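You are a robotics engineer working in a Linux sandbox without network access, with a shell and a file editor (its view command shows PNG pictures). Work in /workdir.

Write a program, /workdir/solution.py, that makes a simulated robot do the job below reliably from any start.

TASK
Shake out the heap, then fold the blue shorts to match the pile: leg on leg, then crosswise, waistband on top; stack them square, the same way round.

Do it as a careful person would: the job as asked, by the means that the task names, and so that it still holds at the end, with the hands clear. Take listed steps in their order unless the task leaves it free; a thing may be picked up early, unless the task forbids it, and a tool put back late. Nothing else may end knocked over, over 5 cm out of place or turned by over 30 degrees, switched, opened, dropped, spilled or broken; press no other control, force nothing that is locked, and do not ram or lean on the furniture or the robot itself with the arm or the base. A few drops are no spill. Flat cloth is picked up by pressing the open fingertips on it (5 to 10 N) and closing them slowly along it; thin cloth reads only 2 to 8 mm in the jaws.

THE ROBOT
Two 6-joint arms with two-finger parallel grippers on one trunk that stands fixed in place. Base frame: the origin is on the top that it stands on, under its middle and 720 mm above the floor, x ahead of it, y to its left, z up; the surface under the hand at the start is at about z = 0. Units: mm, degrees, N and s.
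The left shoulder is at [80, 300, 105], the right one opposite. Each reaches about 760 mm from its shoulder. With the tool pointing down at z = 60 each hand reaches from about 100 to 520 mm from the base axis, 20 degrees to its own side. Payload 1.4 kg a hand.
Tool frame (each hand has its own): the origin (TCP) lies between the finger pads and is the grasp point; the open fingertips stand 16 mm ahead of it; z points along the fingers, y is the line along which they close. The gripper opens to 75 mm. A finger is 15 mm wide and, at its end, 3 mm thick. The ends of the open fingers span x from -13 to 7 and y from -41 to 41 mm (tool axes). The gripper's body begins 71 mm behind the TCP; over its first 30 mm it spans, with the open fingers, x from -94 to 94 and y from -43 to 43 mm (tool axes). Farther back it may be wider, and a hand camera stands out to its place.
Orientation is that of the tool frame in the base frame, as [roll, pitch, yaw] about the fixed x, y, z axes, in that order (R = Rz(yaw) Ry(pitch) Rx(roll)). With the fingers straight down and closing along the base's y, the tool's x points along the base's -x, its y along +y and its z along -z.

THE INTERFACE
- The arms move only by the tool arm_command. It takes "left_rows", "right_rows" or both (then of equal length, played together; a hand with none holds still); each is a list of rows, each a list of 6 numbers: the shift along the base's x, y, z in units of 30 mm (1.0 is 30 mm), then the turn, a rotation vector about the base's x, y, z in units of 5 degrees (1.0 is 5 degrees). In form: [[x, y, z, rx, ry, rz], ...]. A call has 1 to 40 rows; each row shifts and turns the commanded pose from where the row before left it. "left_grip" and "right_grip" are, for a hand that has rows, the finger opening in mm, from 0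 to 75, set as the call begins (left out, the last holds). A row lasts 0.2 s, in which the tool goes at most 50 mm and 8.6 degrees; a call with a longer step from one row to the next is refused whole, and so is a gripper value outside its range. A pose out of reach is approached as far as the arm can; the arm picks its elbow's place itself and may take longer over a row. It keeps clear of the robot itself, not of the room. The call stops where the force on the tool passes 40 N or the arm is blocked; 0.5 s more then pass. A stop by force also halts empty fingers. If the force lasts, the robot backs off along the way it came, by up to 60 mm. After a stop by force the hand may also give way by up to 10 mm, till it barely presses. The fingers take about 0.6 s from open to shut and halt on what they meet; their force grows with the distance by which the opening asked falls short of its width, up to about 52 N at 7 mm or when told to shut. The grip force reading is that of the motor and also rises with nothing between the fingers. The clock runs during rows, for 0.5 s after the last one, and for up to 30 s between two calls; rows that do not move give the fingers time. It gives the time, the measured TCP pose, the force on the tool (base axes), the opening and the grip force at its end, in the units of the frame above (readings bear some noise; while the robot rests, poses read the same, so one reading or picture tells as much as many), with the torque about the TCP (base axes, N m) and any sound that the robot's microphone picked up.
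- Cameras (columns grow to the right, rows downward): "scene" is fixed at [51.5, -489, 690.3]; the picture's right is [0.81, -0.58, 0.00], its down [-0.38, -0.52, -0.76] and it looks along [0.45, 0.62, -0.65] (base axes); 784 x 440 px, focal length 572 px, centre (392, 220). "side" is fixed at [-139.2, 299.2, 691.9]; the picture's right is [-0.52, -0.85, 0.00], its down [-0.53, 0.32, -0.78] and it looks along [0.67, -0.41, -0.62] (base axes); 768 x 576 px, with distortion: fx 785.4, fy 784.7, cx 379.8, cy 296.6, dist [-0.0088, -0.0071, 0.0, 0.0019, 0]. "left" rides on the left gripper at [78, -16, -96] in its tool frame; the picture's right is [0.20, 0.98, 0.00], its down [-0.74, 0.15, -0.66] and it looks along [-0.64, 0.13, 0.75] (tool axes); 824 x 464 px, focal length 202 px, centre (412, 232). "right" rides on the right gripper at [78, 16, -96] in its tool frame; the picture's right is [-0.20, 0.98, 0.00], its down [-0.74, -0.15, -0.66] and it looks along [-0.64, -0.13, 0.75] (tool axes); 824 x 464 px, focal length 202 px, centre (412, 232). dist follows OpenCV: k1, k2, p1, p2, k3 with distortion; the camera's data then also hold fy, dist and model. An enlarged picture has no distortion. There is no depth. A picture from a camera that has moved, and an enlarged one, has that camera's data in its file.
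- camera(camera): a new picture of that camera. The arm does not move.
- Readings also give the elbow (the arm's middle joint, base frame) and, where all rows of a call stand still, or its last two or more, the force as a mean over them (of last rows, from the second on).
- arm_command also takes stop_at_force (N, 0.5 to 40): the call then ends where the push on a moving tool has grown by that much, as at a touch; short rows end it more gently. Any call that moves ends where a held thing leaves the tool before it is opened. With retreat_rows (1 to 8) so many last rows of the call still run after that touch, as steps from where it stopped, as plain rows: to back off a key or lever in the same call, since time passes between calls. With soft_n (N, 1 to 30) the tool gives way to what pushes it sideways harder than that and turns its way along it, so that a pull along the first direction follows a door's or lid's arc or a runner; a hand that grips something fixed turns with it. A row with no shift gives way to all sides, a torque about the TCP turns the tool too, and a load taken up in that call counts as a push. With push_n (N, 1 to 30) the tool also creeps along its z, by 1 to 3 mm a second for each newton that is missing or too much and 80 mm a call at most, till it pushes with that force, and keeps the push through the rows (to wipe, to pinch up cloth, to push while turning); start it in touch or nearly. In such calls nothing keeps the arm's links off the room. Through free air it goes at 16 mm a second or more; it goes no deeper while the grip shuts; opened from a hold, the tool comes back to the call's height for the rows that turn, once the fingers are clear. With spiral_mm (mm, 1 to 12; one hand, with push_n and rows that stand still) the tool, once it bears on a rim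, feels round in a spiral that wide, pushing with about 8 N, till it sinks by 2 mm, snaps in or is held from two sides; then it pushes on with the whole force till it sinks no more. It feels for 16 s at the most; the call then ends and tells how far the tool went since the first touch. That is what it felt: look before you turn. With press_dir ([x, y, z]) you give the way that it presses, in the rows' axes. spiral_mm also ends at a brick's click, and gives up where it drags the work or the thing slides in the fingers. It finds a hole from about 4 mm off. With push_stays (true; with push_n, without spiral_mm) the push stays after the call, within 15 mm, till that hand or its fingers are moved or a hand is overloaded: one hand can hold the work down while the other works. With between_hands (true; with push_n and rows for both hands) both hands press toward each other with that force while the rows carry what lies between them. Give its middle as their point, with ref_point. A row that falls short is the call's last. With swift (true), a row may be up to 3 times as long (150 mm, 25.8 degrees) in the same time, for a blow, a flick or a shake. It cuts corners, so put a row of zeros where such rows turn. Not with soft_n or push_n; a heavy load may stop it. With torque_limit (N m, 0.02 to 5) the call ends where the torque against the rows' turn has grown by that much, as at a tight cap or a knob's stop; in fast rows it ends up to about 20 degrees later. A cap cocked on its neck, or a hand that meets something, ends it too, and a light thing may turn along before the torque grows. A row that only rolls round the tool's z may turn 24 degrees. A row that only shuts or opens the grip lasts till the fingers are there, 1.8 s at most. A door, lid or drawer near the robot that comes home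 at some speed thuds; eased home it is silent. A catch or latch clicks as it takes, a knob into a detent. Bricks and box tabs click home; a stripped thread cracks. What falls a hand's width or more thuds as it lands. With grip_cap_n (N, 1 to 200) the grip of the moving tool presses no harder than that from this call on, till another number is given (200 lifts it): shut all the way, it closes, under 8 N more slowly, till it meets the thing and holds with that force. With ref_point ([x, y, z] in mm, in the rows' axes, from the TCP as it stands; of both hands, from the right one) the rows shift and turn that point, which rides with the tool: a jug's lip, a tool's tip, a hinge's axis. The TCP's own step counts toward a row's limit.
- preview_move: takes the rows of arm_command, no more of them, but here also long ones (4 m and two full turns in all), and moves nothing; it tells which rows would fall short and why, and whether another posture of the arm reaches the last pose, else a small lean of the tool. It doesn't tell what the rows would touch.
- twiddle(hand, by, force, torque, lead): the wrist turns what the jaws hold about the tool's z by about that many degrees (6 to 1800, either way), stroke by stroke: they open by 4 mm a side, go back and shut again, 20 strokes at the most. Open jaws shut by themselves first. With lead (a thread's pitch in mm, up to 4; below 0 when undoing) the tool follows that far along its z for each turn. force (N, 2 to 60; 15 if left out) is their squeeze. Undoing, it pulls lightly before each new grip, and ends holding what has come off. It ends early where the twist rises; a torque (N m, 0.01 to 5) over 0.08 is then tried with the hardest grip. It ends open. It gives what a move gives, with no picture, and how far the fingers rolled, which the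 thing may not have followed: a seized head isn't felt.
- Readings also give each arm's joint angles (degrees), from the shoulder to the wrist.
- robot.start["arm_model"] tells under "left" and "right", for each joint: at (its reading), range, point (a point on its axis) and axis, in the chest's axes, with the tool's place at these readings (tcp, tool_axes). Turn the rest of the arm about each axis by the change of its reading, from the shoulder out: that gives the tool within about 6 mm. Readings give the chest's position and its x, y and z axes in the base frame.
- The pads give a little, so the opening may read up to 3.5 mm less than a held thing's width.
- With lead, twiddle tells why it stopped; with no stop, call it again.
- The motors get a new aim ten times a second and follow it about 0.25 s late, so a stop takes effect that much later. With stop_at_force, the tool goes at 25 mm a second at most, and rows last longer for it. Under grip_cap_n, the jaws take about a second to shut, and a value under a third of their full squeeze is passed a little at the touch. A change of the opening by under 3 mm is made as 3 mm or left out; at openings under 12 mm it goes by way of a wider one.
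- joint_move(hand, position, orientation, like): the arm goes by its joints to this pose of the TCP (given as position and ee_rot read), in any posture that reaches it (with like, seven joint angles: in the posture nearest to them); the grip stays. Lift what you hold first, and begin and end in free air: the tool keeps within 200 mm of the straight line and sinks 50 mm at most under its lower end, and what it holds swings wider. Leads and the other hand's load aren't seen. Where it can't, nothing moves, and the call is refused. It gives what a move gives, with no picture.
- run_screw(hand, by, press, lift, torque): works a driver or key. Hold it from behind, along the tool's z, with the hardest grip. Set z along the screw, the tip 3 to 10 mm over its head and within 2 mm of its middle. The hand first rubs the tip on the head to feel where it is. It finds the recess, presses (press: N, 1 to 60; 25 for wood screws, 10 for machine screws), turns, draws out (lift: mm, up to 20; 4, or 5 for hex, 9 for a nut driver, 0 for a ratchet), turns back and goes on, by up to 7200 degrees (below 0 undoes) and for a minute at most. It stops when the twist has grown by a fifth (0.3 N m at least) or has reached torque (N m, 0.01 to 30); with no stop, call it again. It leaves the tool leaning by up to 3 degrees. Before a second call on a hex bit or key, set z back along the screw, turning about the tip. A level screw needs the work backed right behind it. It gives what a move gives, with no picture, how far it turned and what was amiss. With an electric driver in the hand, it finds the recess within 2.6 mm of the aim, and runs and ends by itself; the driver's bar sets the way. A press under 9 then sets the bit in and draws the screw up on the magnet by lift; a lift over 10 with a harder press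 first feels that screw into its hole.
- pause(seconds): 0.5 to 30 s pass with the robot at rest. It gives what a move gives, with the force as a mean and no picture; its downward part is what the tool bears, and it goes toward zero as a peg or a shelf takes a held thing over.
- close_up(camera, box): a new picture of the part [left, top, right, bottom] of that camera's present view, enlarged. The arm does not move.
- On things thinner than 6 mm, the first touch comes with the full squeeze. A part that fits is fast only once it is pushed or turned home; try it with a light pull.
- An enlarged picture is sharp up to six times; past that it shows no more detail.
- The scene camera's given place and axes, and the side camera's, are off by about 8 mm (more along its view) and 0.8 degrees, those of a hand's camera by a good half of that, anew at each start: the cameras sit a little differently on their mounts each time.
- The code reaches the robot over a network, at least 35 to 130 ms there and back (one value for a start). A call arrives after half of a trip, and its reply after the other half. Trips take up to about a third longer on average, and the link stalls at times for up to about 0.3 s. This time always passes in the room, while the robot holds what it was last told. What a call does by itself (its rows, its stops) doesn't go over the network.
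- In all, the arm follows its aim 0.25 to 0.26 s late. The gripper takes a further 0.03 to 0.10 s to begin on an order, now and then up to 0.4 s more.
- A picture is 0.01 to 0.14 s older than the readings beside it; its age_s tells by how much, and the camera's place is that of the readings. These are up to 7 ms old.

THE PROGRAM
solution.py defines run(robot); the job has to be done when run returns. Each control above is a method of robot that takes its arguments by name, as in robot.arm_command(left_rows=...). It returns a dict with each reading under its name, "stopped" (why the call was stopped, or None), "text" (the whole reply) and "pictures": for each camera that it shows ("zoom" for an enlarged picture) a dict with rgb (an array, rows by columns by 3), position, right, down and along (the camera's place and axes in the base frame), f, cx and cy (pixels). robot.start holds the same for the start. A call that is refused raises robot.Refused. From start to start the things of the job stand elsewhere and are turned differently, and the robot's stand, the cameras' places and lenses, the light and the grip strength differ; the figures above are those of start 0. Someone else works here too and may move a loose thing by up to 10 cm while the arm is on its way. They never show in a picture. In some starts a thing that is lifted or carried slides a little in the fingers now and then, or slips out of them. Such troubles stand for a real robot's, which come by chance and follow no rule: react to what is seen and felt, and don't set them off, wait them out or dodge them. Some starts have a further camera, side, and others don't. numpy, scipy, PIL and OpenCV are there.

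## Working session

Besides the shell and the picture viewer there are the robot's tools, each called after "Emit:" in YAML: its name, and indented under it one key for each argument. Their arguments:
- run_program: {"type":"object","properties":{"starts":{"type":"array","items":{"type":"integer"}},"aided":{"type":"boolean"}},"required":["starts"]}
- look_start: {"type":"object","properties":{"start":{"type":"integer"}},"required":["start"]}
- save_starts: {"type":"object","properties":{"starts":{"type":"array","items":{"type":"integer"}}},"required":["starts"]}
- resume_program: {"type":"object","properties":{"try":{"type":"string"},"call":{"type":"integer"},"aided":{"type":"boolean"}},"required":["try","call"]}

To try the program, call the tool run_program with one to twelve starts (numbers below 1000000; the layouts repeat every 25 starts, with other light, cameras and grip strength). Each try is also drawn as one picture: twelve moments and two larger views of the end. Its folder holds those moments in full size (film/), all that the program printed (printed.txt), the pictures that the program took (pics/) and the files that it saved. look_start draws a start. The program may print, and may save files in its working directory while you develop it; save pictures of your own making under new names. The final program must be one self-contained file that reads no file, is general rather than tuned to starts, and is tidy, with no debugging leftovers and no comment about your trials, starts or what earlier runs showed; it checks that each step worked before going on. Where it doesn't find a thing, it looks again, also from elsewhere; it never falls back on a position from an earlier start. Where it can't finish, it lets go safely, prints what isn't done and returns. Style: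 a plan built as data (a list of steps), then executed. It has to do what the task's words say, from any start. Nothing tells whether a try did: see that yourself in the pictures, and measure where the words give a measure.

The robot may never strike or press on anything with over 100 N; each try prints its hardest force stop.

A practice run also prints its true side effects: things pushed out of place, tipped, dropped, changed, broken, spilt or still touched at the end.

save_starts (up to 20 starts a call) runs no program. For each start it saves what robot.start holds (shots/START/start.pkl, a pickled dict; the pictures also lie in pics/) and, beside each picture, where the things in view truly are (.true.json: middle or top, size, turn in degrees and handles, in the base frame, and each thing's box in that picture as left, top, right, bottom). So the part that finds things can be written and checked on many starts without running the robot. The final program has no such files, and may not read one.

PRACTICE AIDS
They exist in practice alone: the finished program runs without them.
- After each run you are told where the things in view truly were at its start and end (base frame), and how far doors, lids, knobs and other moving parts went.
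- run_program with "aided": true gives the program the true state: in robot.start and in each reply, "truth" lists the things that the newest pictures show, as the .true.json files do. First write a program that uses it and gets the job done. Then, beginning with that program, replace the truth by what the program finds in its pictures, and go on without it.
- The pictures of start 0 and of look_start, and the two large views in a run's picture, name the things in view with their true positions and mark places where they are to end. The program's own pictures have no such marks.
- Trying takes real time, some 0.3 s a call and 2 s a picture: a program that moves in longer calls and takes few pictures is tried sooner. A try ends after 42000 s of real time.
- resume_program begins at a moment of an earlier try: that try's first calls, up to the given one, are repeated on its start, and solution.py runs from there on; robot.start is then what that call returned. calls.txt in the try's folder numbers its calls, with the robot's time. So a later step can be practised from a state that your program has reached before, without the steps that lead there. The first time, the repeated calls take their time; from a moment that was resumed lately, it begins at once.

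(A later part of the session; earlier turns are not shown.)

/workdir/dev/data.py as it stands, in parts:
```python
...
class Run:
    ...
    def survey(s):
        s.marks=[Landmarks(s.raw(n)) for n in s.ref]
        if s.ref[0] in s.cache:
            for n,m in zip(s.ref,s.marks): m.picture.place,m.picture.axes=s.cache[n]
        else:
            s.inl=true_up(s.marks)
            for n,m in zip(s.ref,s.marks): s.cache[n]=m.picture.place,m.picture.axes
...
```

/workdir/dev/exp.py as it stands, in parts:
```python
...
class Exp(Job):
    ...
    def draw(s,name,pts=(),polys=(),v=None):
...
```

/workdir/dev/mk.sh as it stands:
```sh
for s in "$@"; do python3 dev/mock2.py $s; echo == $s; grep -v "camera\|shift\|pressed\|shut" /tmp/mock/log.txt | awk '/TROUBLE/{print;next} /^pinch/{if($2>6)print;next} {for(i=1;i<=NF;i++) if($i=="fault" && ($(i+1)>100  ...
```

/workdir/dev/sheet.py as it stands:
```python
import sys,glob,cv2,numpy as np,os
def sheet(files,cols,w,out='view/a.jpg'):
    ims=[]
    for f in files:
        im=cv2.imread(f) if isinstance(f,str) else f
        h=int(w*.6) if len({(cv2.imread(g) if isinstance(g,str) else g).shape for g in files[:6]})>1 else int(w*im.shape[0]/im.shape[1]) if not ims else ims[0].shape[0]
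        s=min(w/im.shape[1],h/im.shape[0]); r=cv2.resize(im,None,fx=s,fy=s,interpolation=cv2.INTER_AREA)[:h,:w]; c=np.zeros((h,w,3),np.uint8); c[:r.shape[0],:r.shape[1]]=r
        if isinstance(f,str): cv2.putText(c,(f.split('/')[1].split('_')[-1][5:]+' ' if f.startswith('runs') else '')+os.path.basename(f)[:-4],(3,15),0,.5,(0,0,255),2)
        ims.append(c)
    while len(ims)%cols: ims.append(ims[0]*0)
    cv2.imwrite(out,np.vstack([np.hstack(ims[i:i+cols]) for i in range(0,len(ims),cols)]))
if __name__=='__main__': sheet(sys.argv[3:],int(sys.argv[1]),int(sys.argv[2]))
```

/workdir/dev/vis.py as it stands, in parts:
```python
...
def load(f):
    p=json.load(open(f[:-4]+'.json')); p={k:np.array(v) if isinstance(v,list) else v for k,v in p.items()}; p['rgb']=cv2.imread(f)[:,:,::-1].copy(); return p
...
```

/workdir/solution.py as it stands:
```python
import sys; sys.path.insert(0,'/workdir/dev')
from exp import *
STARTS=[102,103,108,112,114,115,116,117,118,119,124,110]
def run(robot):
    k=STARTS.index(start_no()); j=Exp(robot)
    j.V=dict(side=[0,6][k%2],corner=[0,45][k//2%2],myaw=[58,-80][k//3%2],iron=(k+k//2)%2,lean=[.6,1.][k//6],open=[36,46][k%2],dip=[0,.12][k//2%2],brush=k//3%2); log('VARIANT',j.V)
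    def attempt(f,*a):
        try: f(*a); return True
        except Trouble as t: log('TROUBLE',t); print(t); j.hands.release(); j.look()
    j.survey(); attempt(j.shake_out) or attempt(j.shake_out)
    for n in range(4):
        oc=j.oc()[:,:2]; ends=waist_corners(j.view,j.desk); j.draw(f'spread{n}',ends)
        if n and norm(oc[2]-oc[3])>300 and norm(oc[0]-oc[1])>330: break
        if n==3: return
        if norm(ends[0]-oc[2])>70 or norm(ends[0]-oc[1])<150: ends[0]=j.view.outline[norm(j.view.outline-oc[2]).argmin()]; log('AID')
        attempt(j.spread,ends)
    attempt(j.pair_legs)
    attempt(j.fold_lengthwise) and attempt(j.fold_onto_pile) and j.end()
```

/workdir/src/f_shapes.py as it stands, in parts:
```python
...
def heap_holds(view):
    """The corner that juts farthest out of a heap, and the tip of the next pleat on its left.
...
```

```bash
cd /workdir && cat dev/data.py dev/spy.py dev/mock2.py dev/vs.py dev/core.py; ls runs | tail -14; ls runs/013_start10 | head -40
```

```text
import sys,os,time; sys.path.insert(0,'/workdir/dev')
from tops import *; from core import *
np.set_printoptions(suppress=True,precision=1,linewidth=200)
class Run:
    def __init__(s,run,start):
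        s.d=f'/workdir/runs/{run}_start{start}'; s.C=calls(s.d); s.start=start; s.marks=None; s.cache=pickle.load(open(s.d+'/poses.pkl','rb')) if os.path.exists(s.d+'/poses.pkl') else {}
        s.shots=[n for n,c in s.C.items() if c[1]=='camera']; s.zooms=[n for n,c in s.C.items() if c[1]=='close_up']; s.ref=s.shots[:7]
    def q(s,n):
        r=[c[3] for k,c in s.C.items() if k<=n and 'left_joint angles' in c[3]][-1]; a=np.array([r[h+'_joint angles'] for h in HANDS]); return (np.delete(a,2,1)-[0,0,0,0,90,0])*[[-1,1,1,1,-1,-1],[1]*6]
    def raw0(s,n): return Picture(load(s.C[n][4]),s.C[n][2]['camera'],s.q(n))
    def raw(s,n):
        if not hasattr(s,'mounts'): s.mounts={c:mount_error([s.raw0(k) for k in s.shots[h:6:2]],h,s.q(s.shots[4])) for h,c in enumerate(HANDS)}
        p=s.raw0(n); p.place=p.place+p.play@s.mounts.get(p.name,np.zeros(3)); return p
    def hovers(s):
        out=[]; import re
        for l in open(s.d+'/log.txt'):
            if l.startswith('pinch'): pts={int(h):np.array(eval(p))[:2] for h,p in re.findall(r'(\d): \(array\((\[.*?\])',l)}
            if ' camera ' in l: n=int(l.split()[0][1:])
            if l.startswith('shift'): h=int(l.split()[1]); out.append((n,h,pts[h],l.strip()[8:]))
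        return out
    def survey(s):
        s.marks=[Landmarks(s.raw(n)) for n in s.ref]
        if s.ref[0] in s.cache:
            for n,m in zip(s.ref,s.marks): m.picture.place,m.picture.axes=s.cache[n]
        else:
            s.inl=true_up(s.marks)
            for n,m in zip(s.ref,s.marks): s.cache[n]=m.picture.place,m.picture.axes
    def pic(s,n):
        p=s.raw(n); m=max(k for k in s.shots if k<=n and s.C[k][2]['camera']==p.name)
        if m not in s.cache:
            if not s.marks: s.survey()
            if m not in s.cache: q=s.raw(m); s.inl=true_up([Landmarks(q)],s.marks); s.cache[m]=q.place,q.axes
            pickle.dump(s.cache,open(s.d+'/poses.pkl','wb'))
        p.place,p.axes=s.cache[m]; return p
    def truth(s,n,name='blue shorts'):
        for k in range(n,-1,-1):
            for t in s.C[k][3].get('truth') or []:
                if t['name']==name and not(name=='folded shorts' and t['centre'][2]<25): return t
def show(g,rgb): return np.ascontiguousarray(rgb[::-1,::-1,::-1])
def px(g,p): return (2*g.half-g.cells(p))[...,::-1].round().astype(np.int32)
def mark(im,g,p,t,col=(0,0,255)): x,y=px(g,p); cv2.circle(im,(int(x),int(y)),2,col,-1); cv2.putText(im,t,(int(x)+3,int(y)),0,.6,col,2)
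def poly(im,g,P,col=(0,255,255),closed=True): cv2.polylines(im,[px(g,np.array(P))],closed,col,1)
def rect(t): return np.array(t['centre'][:2])+np.array([[1,1],[1,-1],[-1,-1],[-1,1]])*t['size'][:2]/2@spin(2,t['yaw'])[:2,:2].T
def label(im,t): cv2.putText(im,t,(5,22),0,.7,(0,0,0),4); cv2.putText(im,t,(5,22),0,.7,(0,255,255),2); return im

def saved(run,start,name):
    """the views that the program drew"""
    R=Run(run,start); out=[]
    for f in sorted(glob.glob(f'{R.d}/v*_{name}*.pkl')):
        n,mid,half,z,poses=pickle.load(open(f,'rb'))[:5]; pics=[R.raw(k) for k in [k for k in R.zooms if k<=n][-len(poses):]]
        for p,c in zip(pics,poses): p.place,p.axes=c
        t=R.truth(7,'folded shorts'); g=Grid(mid,half,2.); v=View(g,pics,z,grown(filled(g,Frame(Frame(np.array(t['centre'][:2]),t['yaw']-90).place([-136,-145]),t['yaw']-90).place(FOLDED)),12)&(z<20)); v.n=n; v.R=R; out.append(v)
    return out
import time,pickle,os,numpy as np,builtins
np.set_printoptions(suppress=True,precision=1,linewidth=200)
def log(*a):
    with open('log.txt','a') as f: builtins.print(*a,file=f)
def start_no():
    try: return int(os.getcwd().split('start')[-1].split('_')[0])
    except ValueError: return int(os.environ.get('START',0))
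class Spy:
    """logs every call; keeps the newest truth"""
    def __init__(s,robot):
        s.r=robot; s.start=robot.start; s.Refused=robot.Refused; s.n=0; s.t0=time.time(); s.truth={}; s.keep(robot.start); s.c0=time.process_time(); s.rec=open('calls.pkl','wb'); s.dump('start',{},robot.start)
    def dump(s,name,kw,r): pickle.dump((s.n,name,kw,{k:v for k,v in r.items() if k!='pictures'}),s.rec); s.rec.flush()
    def keep(s,r):
        for t in r.get('truth') or []:
            if not(t['name']=='folded shorts' and t['centre'][2]<25): s.truth[t['name']]=t
    def __getattr__(s,name):
        def call(**kw):
            cpu=time.process_time()-s.c0
            r=getattr(s.r,name)(**kw); s.n+=1; s.keep(r); s.dump(name,kw,r)
            head=f"#{s.n} t={r.get('time_s')} real={time.time()-s.t0:.0f} cpu={cpu:.2f}"
            if name in('camera','close_up'):
                log(head,name,*kw.values(),*[(np.array(t['own_corners']+[t['neck']]).astype(int).tolist(),t['lies_open'],t['top_z']) for t in r.get('truth') or [] if t['name']=='blue shorts' and 'neck' in t])
            else:
                extra=[l for l in r['text'].split('\n') if l and not l.startswith(('time_s','left_','right_','chest','left joints','right joints'))]
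                log(head,len(kw.get('left_rows',[])),{k:v for k,v in kw.items() if 'rows' not in k} or '',*[f"{h[0].upper()}{np.array(r[h+'_position']).round()} F{np.array(r[h+'_wrist_force']).round()} w{r[h+'_grip_width']}" for h in('left','right')],'STOP '+str(r['stopped']) if r['stopped'] else '',*extra)
            s.c0=time.process_time()
            return r
        return call
# kinematic dry run with drawn cloth
import sys,os; sys.path.insert(0,'/workdir/dev'); sys.path.insert(0,'/workdir')
from mock import *; import exp,core; from core import *; from data import saved
os.environ['START']=sys.argv[1]; os.makedirs('/tmp/mock',exist_ok=True); os.chdir('/tmp/mock'); open('log.txt','w')
m=Mock(int(sys.argv[1])%25)
class Fake:
    def __init__(s,P): s.P=np.array(P,float); s.place=np.zeros(3); s.axes=np.eye(3)
    def sort(s,pts): return 2*filled(s.g,s.P).astype(np.float32)-1
    def lines(s,pts): return np.zeros(pts.shape[:2])+.1
def fake(e,P): f=Fake(P); f.g=e.grid; return View(e.grid,[f])
def survey(s):
    t=s.r.truth['folded shorts']; s.pile=Frame(Frame(np.array(t['centre'][:2]),t['yaw']-90).place([-136,-145]),t['yaw']-90); c=s.pile.place([136,145])
    s.arms.planner.bumps[2:]=[(c,180,45)]; s.far=c[0]+210; s.desk=Frame(np.array([0,c[1]+410]),0); s.grid=Grid(s.desk.place([400,0]),(340,360),2.); s.arms.travel(LOOKS[0])
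    v=saved('012',25,'heap')[0]; F=lambda oc:Frame(np.array(oc[3][:2]),heading(np.subtract(oc[2],oc[3])))
    s.view=fake(s,F(s.oc()).place(F(v.R.truth(v.n)['own_corners']).local(v.outline)))
def look(s):
    t=s.arms.tips()[:,:2]; s.arms.travel(LOOKS[0],{0:75,1:75}); f=Frame(t.mean(0),heading(t[0]-t[1])-90); T=s.r.truth['blue shorts']
    if abs(f.angle)<5:
        T['own_corners']=[list(p)+[0] for p in f.place([[300,-250],[300,250],[0,180],[0,-180]])]; T['neck']=list(f.origin)+[0]; L=300
        s.view=fake(s,f.place([[-10,-175],[L,-250],[L,-15],[L-100,0],[L,15],[L,250],[-10,175]]))
    else: s.view=fake(s,Frame(t[0]+[20,25],-80).place(HALVED))
exp.Exp.survey=survey; exp.Exp.look=look; exp.Exp.draw=lambda *a:0; core.shift_seen=lambda *a:(np.zeros(2),0); exp.Exp.end=lambda *a:0
import solution; solution.run(m)
# vs.py RUN cols width name[,name] [starts...] : sheet of the program's drawn views
import sys,glob,os; sys.path.insert(0,'/workdir/dev')
from sheet import *
run,cols,w,names=sys.argv[1:5]; ds=[f'runs/{run}_start{s}' for s in sys.argv[5:]] or sorted(glob.glob(f'runs/{run}_*'),key=lambda d:int(d.split('start')[1].split('_')[0]))
if os.path.exists('view/a.jpg'): os.remove('view/a.jpg')
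sheet([cv2.resize(cv2.imread(f),(361,341)) if int(w)<=361 else cv2.imread(f) for d in ds for f in sorted(glob.glob(d+'/v*.jpg')) if any(n in f.split('/')[-1] for n in names.split(','))],int(cols),int(w))
import glob as _g
from spy import log
for _f in sorted(_g.glob('/workdir/src/*.py')): exec(compile(open(_f).read(),_f,'exec'))
012_start7
012_start9
013_start1
013_start10
013_start11
013_start20
013_start21
013_start23
013_start25
013_start4
013_start5
013_start6
013_start7
013_start9
calls.pkl
calls.txt
film
film.png
log.txt
pics
printed.txt
solution.py
v00_heap.jpg
v00_heap.pkl
v01_spread0_B0_s1.jpg
v01_spread0_B0_s1.pkl
v02_spread1_B0_s1.jpg
v02_spread1_B0_s1.pkl
v03_MI.jpg
v03_MI.pkl
v04_half92_i1_y55.jpg
v04_half92_i1_y55.pkl
v05_end.jpg
v05_end.pkl
```

```bash
mkdir -p /tmp/smoke && cd /tmp/smoke && cat > /workdir/dev/smoke.py <<'E'
# replays a run's first calls through the real survey
import sys; sys.path.insert(0,'/workdir/dev')
from data import *; import exp
R=Run(sys.argv[1],int(sys.argv[2]))
class Replay:
    Refused=Exception
    def __init__(s): s.start=R.C[0][3]; s.n=0
    def nxt(s,name):
        s.n=next(k for k in R.C if k>s.n and R.C[k][1]==name); return R.C[s.n]
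    def arm_command(s,**k):
        m=next(k for k in R.C if k>s.n and R.C[k][1]=='camera'); r=dict([c[3] for k,c in R.C.items() if k<m and c[1]=='arm_command'][-1]); r['text']=''; return r
    def camera(s,camera): c=s.nxt('camera'); print(camera,c[2]); return dict(c[3],pictures={camera:load(c[4])})
    def close_up(s,camera,box): c=s.nxt('close_up'); print(box,c[2]); return dict(c[3],pictures={'zoom':load(c[4])})
t=time.time(); j=exp.Exp(Replay()); j.survey(); print(j.eyes.mounts,j.pile,time.time()-t); j.draw('heap',[p for p,_ in heap_holds(j.view)]); print(j.oc())
j.r.r.n=0; j.end()
E
python3 /workdir/dev/smoke.py 013 10; ls; cd /workdir; sh dev/mk.sh 102 110 | tail -5
```

```text
left {'camera': 'left'}
right {'camera': 'right'}
left {'camera': 'left'}
right {'camera': 'right'}
left {'camera': 'left'}
right {'camera': 'right'}
scene {'camera': 'scene'}
[493, 79, 641, 231] {'camera': 'left', 'box': [493, 80, 640, 231]}
[175, 21, 320, 160] {'camera': 'right', 'box': [176, 22, 320, 160]}
{'left': array([ 2.6,  3.6, -3.3]), 'right': array([-8.4,  2.5,  3. ]), 'scene': array([0., 0., 0.])} Frame(origin=array([ 322.2, -447.3]), angle=np.float64(2.204201306736053)) 7.204550266265869
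[[476. 123.   1.]
 [512. 248.   1.]
 [414. 283.   5.]
 [339. 153.   2.]
 [443. 226.   1.]]
left {'camera': 'left'}
right {'camera': 'right'}
[73, 0, 393, 264] {'camera': 'left', 'box': [493, 80, 640, 231]}
calls.pkl
log.txt
v00_heap.jpg
v00_heap.pkl
== 102
pinch 6.9 [[22.0, 8.0, 125.0, 62.0, 23.0, 24.0], [73.0, 65.0, 30.0, 77.0, 21.0, 75.0]] {1: (array([245., 203.,   0.]), 2, -4)}
== 110Traceback (most recent call last):
  File "/workdir/dev/smoke.py", line 15, in <module>
    j.r.r.n=0; j.end()
               ~~~~~^^
  File "/workdir/dev/exp.py", line 18, in end
    pics=s.eyes.look(LOOKS[2]); g=Grid(s.pile.place([136,145]),(204,216),1.2,s.pile.angle); v=View(g,[s.eyes.enlarged(pics[1],g.raised(50)[::20,::20].reshape(-1,3))],50); s.draw('end',[],[s.pile.place(FOLDED)],v); s.eyes.take('scene')
                                                                                              ~~~~^^^^^^^^^^^^^^^^^^^^^^^^^^^^^^^^^^^^^^^^^^^^^^^^^^^^^^^^^^^^^^^^^^^^^^^
  File "/workdir/src/c_pics.py", line 121, in __init__
    raise Trouble("no blue cloth is in view")
core.Trouble: no blue cloth is in view
```

Emit:
run_program:
  starts: [102,103,108,112,114,115,116,117,118,119,124,110]
  aided: true

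```text
start 102: the program ran to its end; ended at 167 s after 112 calls; force stops 0; side effects: none; picture: runs/014_start102/film.png
truly, at the start (base frame, mm): blue shorts middle [334.0, 230.0, 34.0], its own corners (two of the hem, then the upper outer ends) [[379.0, 217.0, 1.0], [376.0, 347.0, 1.0], [272.0, 351.0, 5.0], [239.0, 205.0, 2.0]], the middle of its top edge [317.0, 306.0, 1.0], 18% lying open; folded shorts middle [357.0, -284.0, 34.0], turned 90.0 degrees; clothes board middle [361.0, -287.0, 5.0], turned 89.0 degrees; clay pot middle [350.0, -680.0, 43.0], turned 90.0 degrees
truly, at the end (base frame, mm): blue shorts middle [300.0, 163.0, 16.0], its own corners (two of the hem, then the upper outer ends) [[493.0, -6.0, 9.0], [227.0, 319.0, 1.0], [158.0, 258.0, 6.0], [179.0, -12.0, 1.0]], the middle of its top edge [223.0, 117.0, 3.0], 44% lying open; folded shorts middle [357.0, -284.0, 34.0], turned 90.0 degrees; folded shorts middle [376.0, -281.0, 18.0], turned 88.0 degrees; clothes board middle [361.0, -287.0, 5.0], turned 89.0 degrees

start 103: the program ran to its end; ended at 159 s after 110 calls; force stops 0; side effects: none; picture: runs/014_start103/film.png
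truly, at the start (base frame, mm): blue shorts middle [431.0, 189.0, 34.0], its own corners (two of the hem, then the upper outer ends) [[478.0, 188.0, 1.0], [443.0, 313.0, 1.0], [342.0, 291.0, 5.0], [345.0, 141.0, 2.0]], the middle of its top edge [396.0, 259.0, 1.0], 18% lying open; folded shorts middle [391.0, -302.0, 34.0], turned 87.0 degrees; clothes board middle [395.0, -306.0, 5.0], turned 85.0 degrees; clay pot middle [400.0, -730.0, 43.0], turned 90.0 degrees
truly, at the end (base frame, mm): blue shorts middle [298.0, 155.0, 14.0], its own corners (two of the hem, then the upper outer ends) [[494.0, -51.0, 7.0], [421.0, 326.0, 2.0], [181.0, 245.0, 2.0], [172.0, -4.0, 4.0]], the middle of its top edge [172.0, 159.0, 2.0], 46% lying open; folded shorts middle [391.0, -302.0, 34.0], turned 87.0 degrees; folded shorts middle [411.0, -306.0, 18.0], turned 84.0 degrees; clothes board middle [395.0, -306.0, 5.0], turned 85.0 degrees
truly, parts that move: table gas stove cartridge cover turns from 0 (shut) to 110 (open) degrees: -0 at the start, -0 to -0 on the way, -0 at the end

start 108: the program ran to its end; ended at 178 s after 120 calls; force stops 0; side effects: none; picture: runs/014_start108/film.png
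truly, at the start (base frame, mm): blue shorts middle [417.0, 89.0, 34.0], its own corners (two of the hem, then the upper outer ends) [[463.0, 81.0, 1.0], [446.0, 210.0, 1.0], [342.0, 202.0, 5.0], [325.0, 53.0, 2.0]], the middle of its top edge [391.0, 163.0, 1.0], 18% lying open; folded shorts middle [443.0, -360.0, 34.0], turned 95.0 degrees; folded shorts middle [462.0, -360.0, 18.0], turned 93.0 degrees; clothes board middle [448.0, -363.0, 5.0], turned 94.0 degrees
truly, at the end (base frame, mm): blue shorts middle [431.0, -447.0, 51.0], its own corners (two of the hem, then the upper outer ends) [[266.0, -457.0, 12.0], [394.0, -263.0, 54.0], [310.0, -396.0, 84.0], [256.0, -471.0, 62.0]], the middle of its top edge [307.0, -474.0, 37.0], 37% lying open; folded shorts middle [443.0, -360.0, 34.0], turned 95.0 degrees; folded shorts middle [462.0, -360.0, 18.0], turned 93.0 degrees; table gas stove middle [80.0, -720.0, 50.0], turned -90.0 degrees; clothes board middle [448.0, -363.0, 5.0], turned 94.0 degrees; clay pot middle [450.0, -780.0, 43.0], turned 90.0 degrees

start 112: the program ran to its end; ended at 207 s after 146 calls; force stops 0; side effects: none; picture: runs/014_start112/film.png
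truly, at the start (base frame, mm): blue shorts middle [421.0, 96.0, 34.0], its own corners (two of the hem, then the upper outer ends) [[467.0, 92.0, 1.0], [442.0, 219.0, 1.0], [338.0, 205.0, 5.0], [332.0, 55.0, 2.0]], the middle of its top edge [391.0, 168.0, 1.0], 18% lying open; folded shorts middle [447.0, -342.0, 34.0], turned 94.0 degrees; folded shorts middle [465.0, -340.0, 18.0], turned 91.0 degrees; clothes board middle [451.0, -345.0, 5.0], turned 92.0 degrees
truly, at the end (base frame, mm): blue shorts middle [342.0, 123.0, 21.0], its own corners (two of the hem, then the upper outer ends) [[495.0, -81.0, 1.0], [534.0, 201.0, 4.0], [386.0, 142.0, 17.0], [268.0, 190.0, 1.0]], the middle of its top edge [256.0, 126.0, 41.0], 37% lying open; folded shorts middle [447.0, -342.0, 34.0], turned 94.0 degrees; folded shorts middle [465.0, -340.0, 18.0], turned 91.0 degrees; clothes board middle [451.0, -345.0, 5.0], turned 92.0 degrees
the arms were stopped (stopped in row 12 (right hand): the held thing left the tool; the commanded pose is now the measured one)
the left hand holds no cloth
the legs do not lie on each other

start 114: the program ran to its end; ended at 160 s after 117 calls; force stops 0; side effects: none; picture: runs/014_start114/film.png
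truly, at the start (base frame, mm): blue shorts middle [396.0, 134.0, 34.0], its own corners (two of the hem, then the upper outer ends) [[442.0, 141.0, 1.0], [385.0, 258.0, 1.0], [289.0, 218.0, 5.0], [320.0, 72.0, 2.0]], the middle of its top edge [348.0, 196.0, 1.0], 18% lying open; folded shorts middle [346.0, -314.0, 34.0], turned 92.0 degrees; folded shorts middle [365.0, -311.0, 18.0], turned 89.0 degrees; clothes board middle [350.0, -318.0, 5.0], turned 90.0 degrees
truly, at the end (base frame, mm): blue shorts middle [316.0, 158.0, 15.0], its own corners (two of the hem, then the upper outer ends) [[501.0, 2.0, 7.0], [563.0, 265.0, 10.0], [242.0, 141.0, 8.0], [174.0, 22.0, 14.0]], the middle of its top edge [158.0, 175.0, 19.0], 46% lying open; folded shorts middle [346.0, -314.0, 34.0], turned 92.0 degrees; folded shorts middle [365.0, -311.0, 18.0], turned 89.0 degrees; clothes board middle [350.0, -318.0, 5.0], turned 90.0 degrees
the left hand holds no cloth

start 115: the program ran to its end; ended at 156 s after 112 calls; force stops 0; side effects: none; picture: runs/014_start115/film.png
truly, at the start (base frame, mm): blue shorts middle [388.0, 185.0, 34.0], its own corners (two of the hem, then the upper outer ends) [[435.0, 182.0, 1.0], [406.0, 309.0, 1.0], [304.0, 292.0, 5.0], [300.0, 142.0, 2.0]], the middle of its top edge [357.0, 257.0, 1.0], 18% lying open; folded shorts middle [334.0, -343.0, 34.0], turned 92.0 degrees; folded shorts middle [354.0, -340.0, 18.0], turned 89.0 degrees; clothes board middle [339.0, -347.0, 5.0], turned 90.0 degrees
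truly, at the end (base frame, mm): blue shorts middle [296.0, 91.0, 13.0], its own corners (two of the hem, then the upper outer ends) [[472.0, -127.0, 4.0], [480.0, 214.0, 2.0], [201.0, 147.0, 4.0], [180.0, -58.0, 2.0]], the middle of its top edge [180.0, 97.0, 2.0], 48% lying open; folded shorts middle [334.0, -343.0, 34.0], turned 92.0 degrees; folded shorts middle [354.0, -340.0, 18.0], turned 89.0 degrees; clothes board middle [339.0, -347.0, 5.0], turned 90.0 degrees

start 116: the program ran to its end; ended at 186 s after 134 calls; force stops 0; side effects: none; picture: runs/014_start116/film.png
truly, at the start (base frame, mm): blue shorts middle [384.0, 216.0, 34.0], its own corners (two of the hem, then the upper outer ends) [[428.0, 201.0, 1.0], [433.0, 331.0, 1.0], [329.0, 340.0, 5.0], [288.0, 196.0, 2.0]], the middle of its top edge [371.0, 293.0, 1.0], 18% lying open; folded shorts middle [394.0, -256.0, 34.0], turned 95.0 degrees; folded shorts middle [413.0, -255.0, 18.0], turned 92.0 degrees; clothes board middle [399.0, -259.0, 5.0], turned 93.0 degrees; clay pot middle [400.0, -730.0, 43.0], turned 90.0 degrees
truly, at the end (base frame, mm): blue shorts middle [369.0, 194.0, 15.0], its own corners (two of the hem, then the upper outer ends) [[293.0, 85.0, 3.0], [533.0, -24.0, 5.0], [381.0, 385.0, 20.0], [403.0, 393.0, 11.0]], the middle of its top edge [432.0, 303.0, 1.0], 45% lying open; folded shorts middle [394.0, -256.0, 34.0], turned 95.0 degrees; folded shorts middle [413.0, -255.0, 18.0], turned 92.0 degrees; clothes board middle [399.0, -259.0, 5.0], turned 93.0 degrees
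truly, parts that move: table gas stove cartridge cover turns from 0 (shut) to 110 (open) degrees: -0 at the start, -0 to -0 on the way, -0 at the end
the arms were stopped (stopped in row 3 (right hand): the held thing left the tool; the commanded pose is now the measured one)

start 117: the program ran to its end; ended at 128 s after 89 calls; force stops 0; side effects: none; picture: runs/014_start117/film.png
truly, at the start (base frame, mm): blue shorts middle [395.0, 225.0, 34.0], its own corners (two of the hem, then the upper outer ends) [[438.0, 207.0, 1.0], [449.0, 337.0, 1.0], [346.0, 352.0, 5.0], [298.0, 210.0, 2.0]], the middle of its top edge [386.0, 302.0, 1.0], 18% lying open; folded shorts middle [387.0, -245.0, 34.0], turned 88.0 degrees; folded shorts middle [408.0, -246.0, 18.0], turned 85.0 degrees; clothes board middle [391.0, -248.0, 5.0], turned 87.0 degrees; clay pot middle [400.0, -730.0, 43.0], turned 90.0 degrees
truly, at the end (base frame, mm): blue shorts middle [314.0, 162.0, 10.0], its own corners (two of the hem, then the upper outer ends) [[546.0, -60.0, 2.0], [488.0, 436.0, 13.0], [165.0, 324.0, 1.0], [163.0, -7.0, 12.0]], the middle of its top edge [194.0, 156.0, 2.0], 67% lying open; folded shorts middle [387.0, -245.0, 34.0], turned 88.0 degrees; folded shorts middle [408.0, -246.0, 18.0], turned 85.0 degrees; clothes board middle [391.0, -248.0, 5.0], turned 87.0 degrees
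truly, parts that move: table gas stove cartridge cover turns from 0 (shut) to 110 (open) degrees: -0 at the start, -0 to -0 on the way, -0 at the end
the left hand holds no cloth

start 118: the program ran to its end; ended at 165 s after 122 calls; force stops 0; side effects: none; picture: runs/014_start118/film.png
truly, at the start (base frame, mm): blue shorts middle [425.0, 208.0, 34.0], its own corners (two of the hem, then the upper outer ends) [[471.0, 199.0, 1.0], [456.0, 328.0, 1.0], [352.0, 322.0, 5.0], [333.0, 174.0, 2.0]], the middle of its top edge [401.0, 282.0, 1.0], 18% lying open; folded shorts middle [349.0, -272.0, 34.0], turned 94.0 degrees; folded shorts middle [368.0, -271.0, 18.0], turned 91.0 degrees; clothes board middle [353.0, -276.0, 5.0], turned 93.0 degrees; clay pot middle [350.0, -680.0, 43.0], turned 90.0 degrees
truly, at the end (base frame, mm): blue shorts middle [358.0, -306.0, 62.0], its own corners (two of the hem, then the upper outer ends) [[212.0, -359.0, 42.0], [354.0, -153.0, 46.0], [224.0, -280.0, 71.0], [251.0, -311.0, 75.0]], the middle of its top edge [329.0, -369.0, 44.0], 30% lying open; clay pot middle [350.0, -680.0, 43.0], turned 90.0 degrees; folded shorts middle [349.0, -272.0, 34.0], turned 94.0 degrees; folded shorts middle [368.0, -271.0, 18.0], turned 91.0 degrees; table gas stove middle [-20.0, -620.0, 50.0], turned -90.0 degrees; clothes board middle [354.0, -276.0, 5.0], turned 93.0 degrees; table gas stove cartridge cover middle [-28.0, -740.0, 92.0], turned to -0.0 degrees (shut 0.0, open 110.0)
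truly, parts that move: table gas stove cartridge cover turns from 0 (shut) to 110 (open) degrees: -0 at the start, -0 to -0 on the way, -0 at the end

start 119: the program ran to its end; ended at 177 s after 120 calls; force stops 0; side effects: none; picture: runs/014_start119/film.png
truly, at the start (base frame, mm): blue shorts middle [337.0, 128.0, 34.0], its own corners (two of the hem, then the upper outer ends) [[374.0, 100.0, 1.0], [417.0, 223.0, 1.0], [321.0, 263.0, 5.0], [239.0, 137.0, 2.0]], the middle of its top edge [347.0, 205.0, 1.0], 18% lying open; folded shorts middle [338.0, -340.0, 34.0], turned 87.0 degrees; folded shorts middle [358.0, -343.0, 18.0], turned 84.0 degrees; clothes board middle [341.0, -344.0, 5.0], turned 86.0 degrees
truly, at the end (base frame, mm): blue shorts middle [399.0, -357.0, 61.0], its own corners (two of the hem, then the upper outer ends) [[359.0, -270.0, 46.0], [299.0, -287.0, 46.0], [302.0, -425.0, 70.0], [234.0, -373.0, 49.0]], the middle of its top edge [329.0, -256.0, 71.0], 27% lying open; folded shorts middle [338.0, -340.0, 34.0], turned 87.0 degrees; folded shorts middle [358.0, -343.0, 18.0], turned 84.0 degrees; clothes board middle [341.0, -344.0, 5.0], turned 86.0 degrees; clay pot middle [350.0, -780.0, 43.0], turned 90.0 degrees; table gas stove middle [-20.0, -720.0, 50.0], turned -90.0 degrees

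start 124: the program ran to its end; ended at 162 s after 110 calls; force stops 0; side effects: none; picture: runs/014_start124/film.png
truly, at the start (base frame, mm): blue shorts middle [443.0, 165.0, 34.0], its own corners (two of the hem, then the upper outer ends) [[488.0, 154.0, 1.0], [481.0, 284.0, 1.0], [377.0, 284.0, 5.0], [349.0, 137.0, 2.0]], the middle of its top edge [424.0, 241.0, 1.0], 18% lying open; folded shorts middle [383.0, -287.0, 34.0], turned 90.0 degrees; folded shorts middle [403.0, -286.0, 18.0], turned 87.0 degrees; clothes board middle [387.0, -291.0, 5.0], turned 89.0 degrees; clay pot middle [400.0, -730.0, 43.0], turned 90.0 degrees
truly, at the end (base frame, mm): blue shorts middle [295.0, 154.0, 18.0], its own corners (two of the hem, then the upper outer ends) [[512.0, 20.0, 9.0], [326.0, 278.0, 4.0], [184.0, 250.0, 2.0], [192.0, -23.0, 3.0]], the middle of its top edge [215.0, 128.0, 8.0], 42% lying open; folded shorts middle [383.0, -287.0, 34.0], turned 90.0 degrees; folded shorts middle [403.0, -286.0, 18.0], turned 87.0 degrees; clothes board middle [387.0, -291.0, 5.0], turned 89.0 degrees
the right hand holds no cloth

start 110: the program ran to its end; ended at 187 s after 124 calls; force stops 0; side effects: none; picture: runs/014_start110/film.png
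truly, at the start (base frame, mm): blue shorts middle [437.0, 148.0, 34.0], its own corners (two of the hem, then the upper outer ends) [[476.0, 123.0, 1.0], [512.0, 248.0, 1.0], [414.0, 283.0, 5.0], [339.0, 153.0, 2.0]], the middle of its top edge [443.0, 226.0, 1.0], 18% lying open; folded shorts middle [450.0, -295.0, 34.0], turned 93.0 degrees; folded shorts middle [469.0, -293.0, 18.0], turned 90.0 degrees; clothes board middle [454.0, -298.0, 5.0], turned 92.0 degrees
truly, at the end (base frame, mm): blue shorts middle [432.0, -350.0, 55.0], its own corners (two of the hem, then the upper outer ends) [[300.0, -412.0, 30.0], [470.0, -119.0, 12.0], [267.0, -309.0, 52.0], [296.0, -376.0, 50.0]], the middle of its top edge [344.0, -268.0, 49.0], 37% lying open; table gas stove middle [80.0, -720.0, 50.0], turned -90.0 degrees; folded shorts middle [450.0, -295.0, 34.0], turned 93.0 degrees; folded shorts middle [469.0, -293.0, 18.0], turned 90.0 degrees; clothes board middle [454.0, -298.0, 5.0], turned 92.0 degrees; clay pot middle [450.0, -780.0, 43.0], turned 90.0 degrees; table gas stove cartridge cover middle [72.0, -840.0, 92.0], turned to -0.0 degrees (shut 0.0, open 110.0)
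truly, parts that move: table gas stove cartridge cover turns from 0 (shut) to 110 (open) degrees: -0 at the start, -0 to -0 on the way, -0 at the end
```

```bash
cd /workdir && python3 dev/vs.py 014 5 361 heap,spread 102 103 108 112 114 115 && cp view/a.jpg view/b.jpg && python3 dev/vs.py 014 5 361 heap,spread 116 117 118 119 124 110
```

```text
(no output)
```

View /workdir/view/b.jpg

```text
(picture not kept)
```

View /workdir/view/a.jpg

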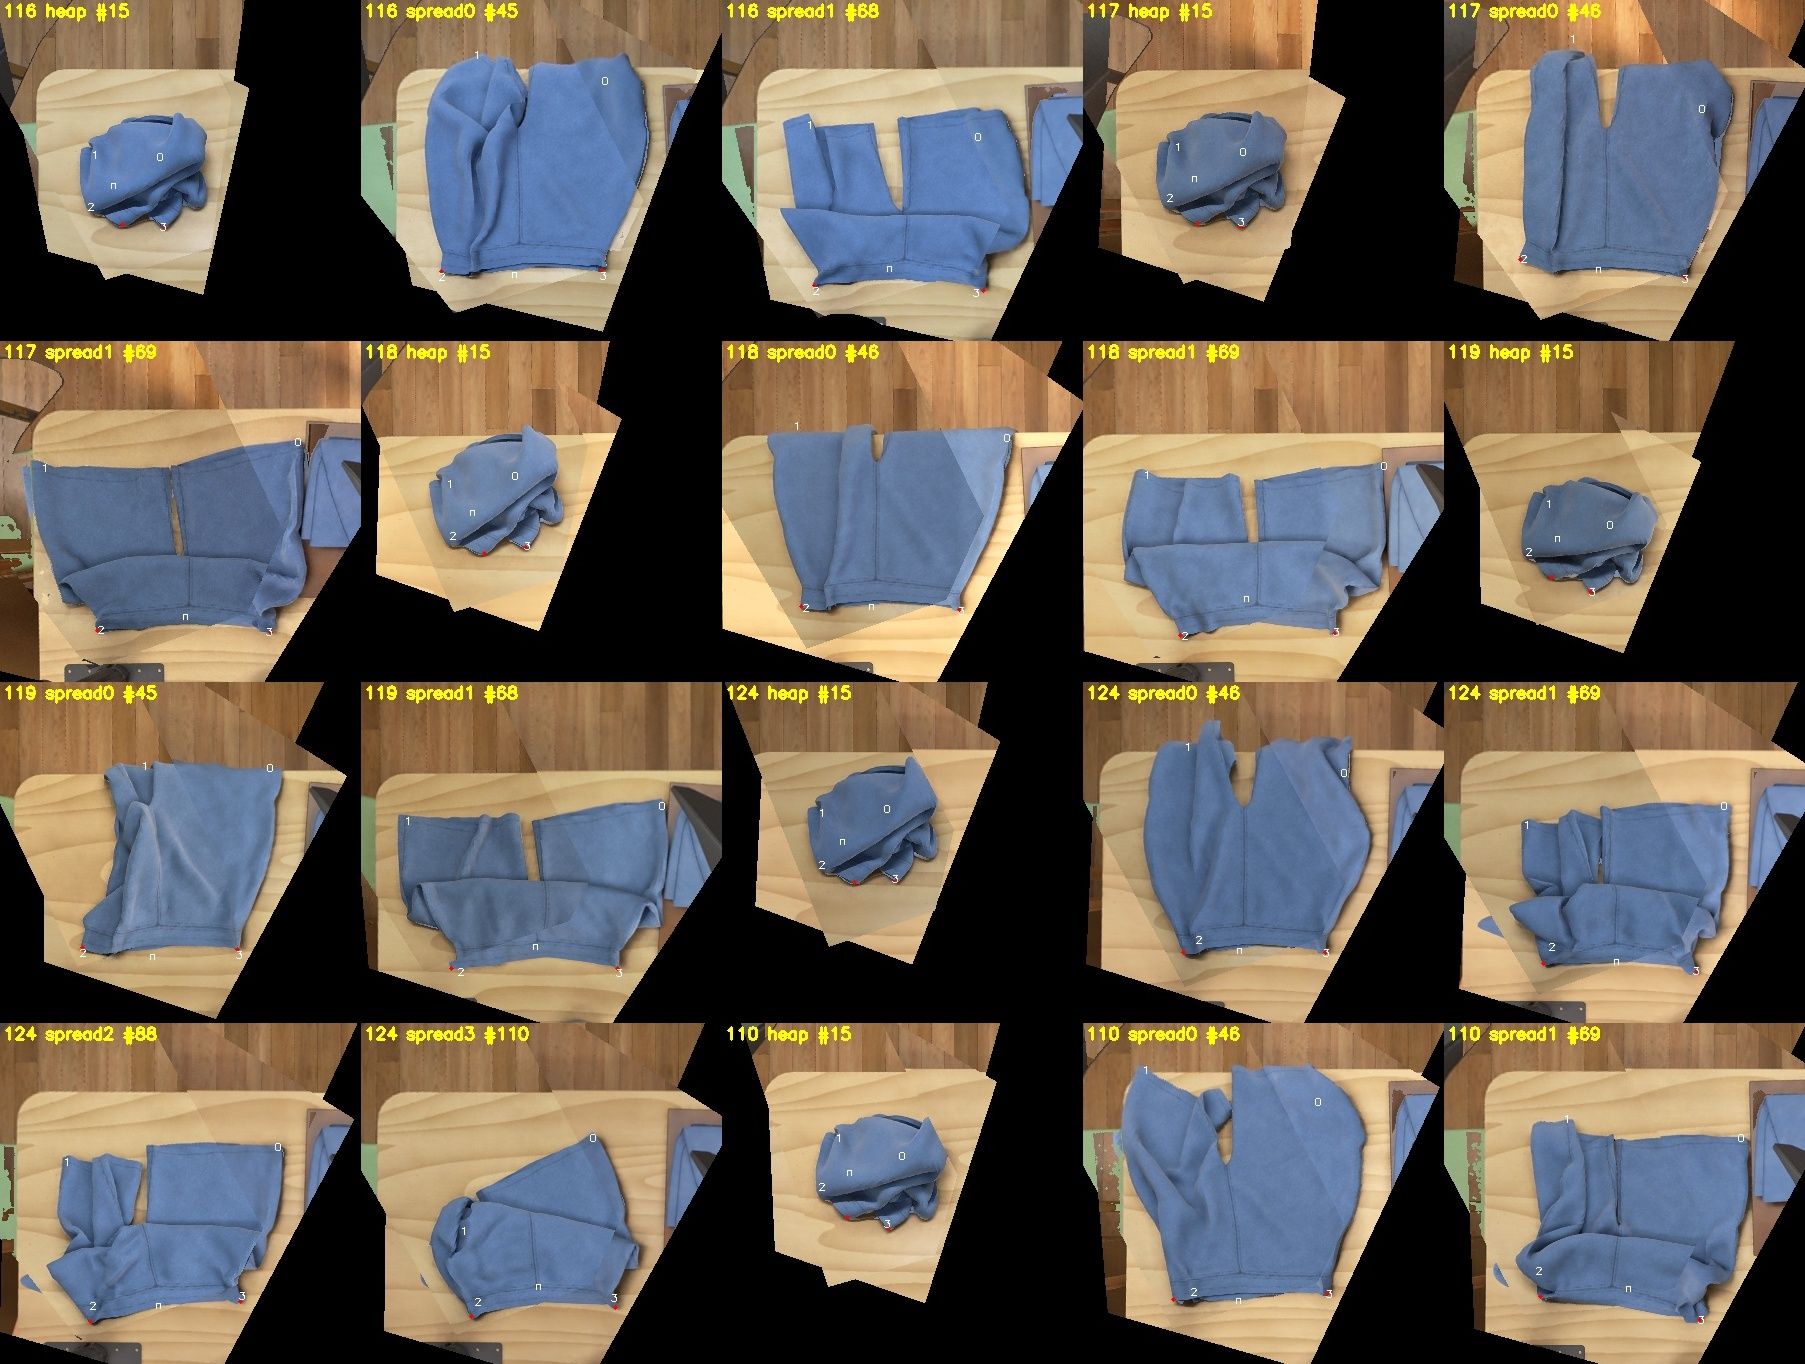

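```bash
cd /workdir && python3 dev/vs.py 014 5 361 MI,half,end 108 116 117 118 119 110; for s in 102 103 108 112 114 115 116 117 118 119 124 110; do echo "== $s $(grep -h -E '^(VARIANT)' runs/014_start$s/log.txt) $(grep -h -E '^(span)' runs/014_start$s/log.txt | awk '{printf "%d ",$2}')"; done
```

```text
== 102 VARIANT {'side': 0, 'corner': 0, 'myaw': 58, 'iron': 0, 'lean': 0.6, 'open': 36, 'dip': 0, 'brush': 0} 249 366 300 288 
== 103 VARIANT {'side': 6, 'corner': 0, 'myaw': 58, 'iron': 1, 'lean': 0.6, 'open': 46, 'dip': 0, 'brush': 0} 241 264 242 245 
== 108 VARIANT {'side': 0, 'corner': 45, 'myaw': 58, 'iron': 1, 'lean': 0.6, 'open': 36, 'dip': 0.12, 'brush': 0} 235 324 421 
== 112 VARIANT {'side': 6, 'corner': 45, 'myaw': -80, 'iron': 0, 'lean': 0.6, 'open': 46, 'dip': 0.12, 'brush': 1} 320 284 
== 114 VARIANT {'side': 0, 'corner': 0, 'myaw': -80, 'iron': 0, 'lean': 0.6, 'open': 36, 'dip': 0, 'brush': 1} 246 180 160 
== 115 VARIANT {'side': 6, 'corner': 0, 'myaw': -80, 'iron': 1, 'lean': 0.6, 'open': 46, 'dip': 0, 'brush': 1} 239 219 219 215 
== 116 VARIANT {'side': 0, 'corner': 45, 'myaw': 58, 'iron': 1, 'lean': 1.0, 'open': 36, 'dip': 0.12, 'brush': 0} 251 323 417 
== 117 VARIANT {'side': 6, 'corner': 45, 'myaw': 58, 'iron': 0, 'lean': 1.0, 'open': 46, 'dip': 0.12, 'brush': 0} 252 325 
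== 118 VARIANT {'side': 0, 'corner': 0, 'myaw': 58, 'iron': 0, 'lean': 1.0, 'open': 36, 'dip': 0, 'brush': 0} 246 312 424 
== 119 VARIANT {'side': 6, 'corner': 0, 'myaw': -80, 'iron': 1, 'lean': 1.0, 'open': 46, 'dip': 0, 'brush': 1} 254 323 419 
== 124 VARIANT {'side': 0, 'corner': 45, 'myaw': -80, 'iron': 1, 'lean': 1.0, 'open': 36, 'dip': 0.12, 'brush': 1} 236 272 292 
== 110 VARIANT {'side': 6, 'corner': 45, 'myaw': -80, 'iron': 0, 'lean': 1.0, 'open': 46, 'dip': 0.12, 'brush': 1} 272 295 428 
```

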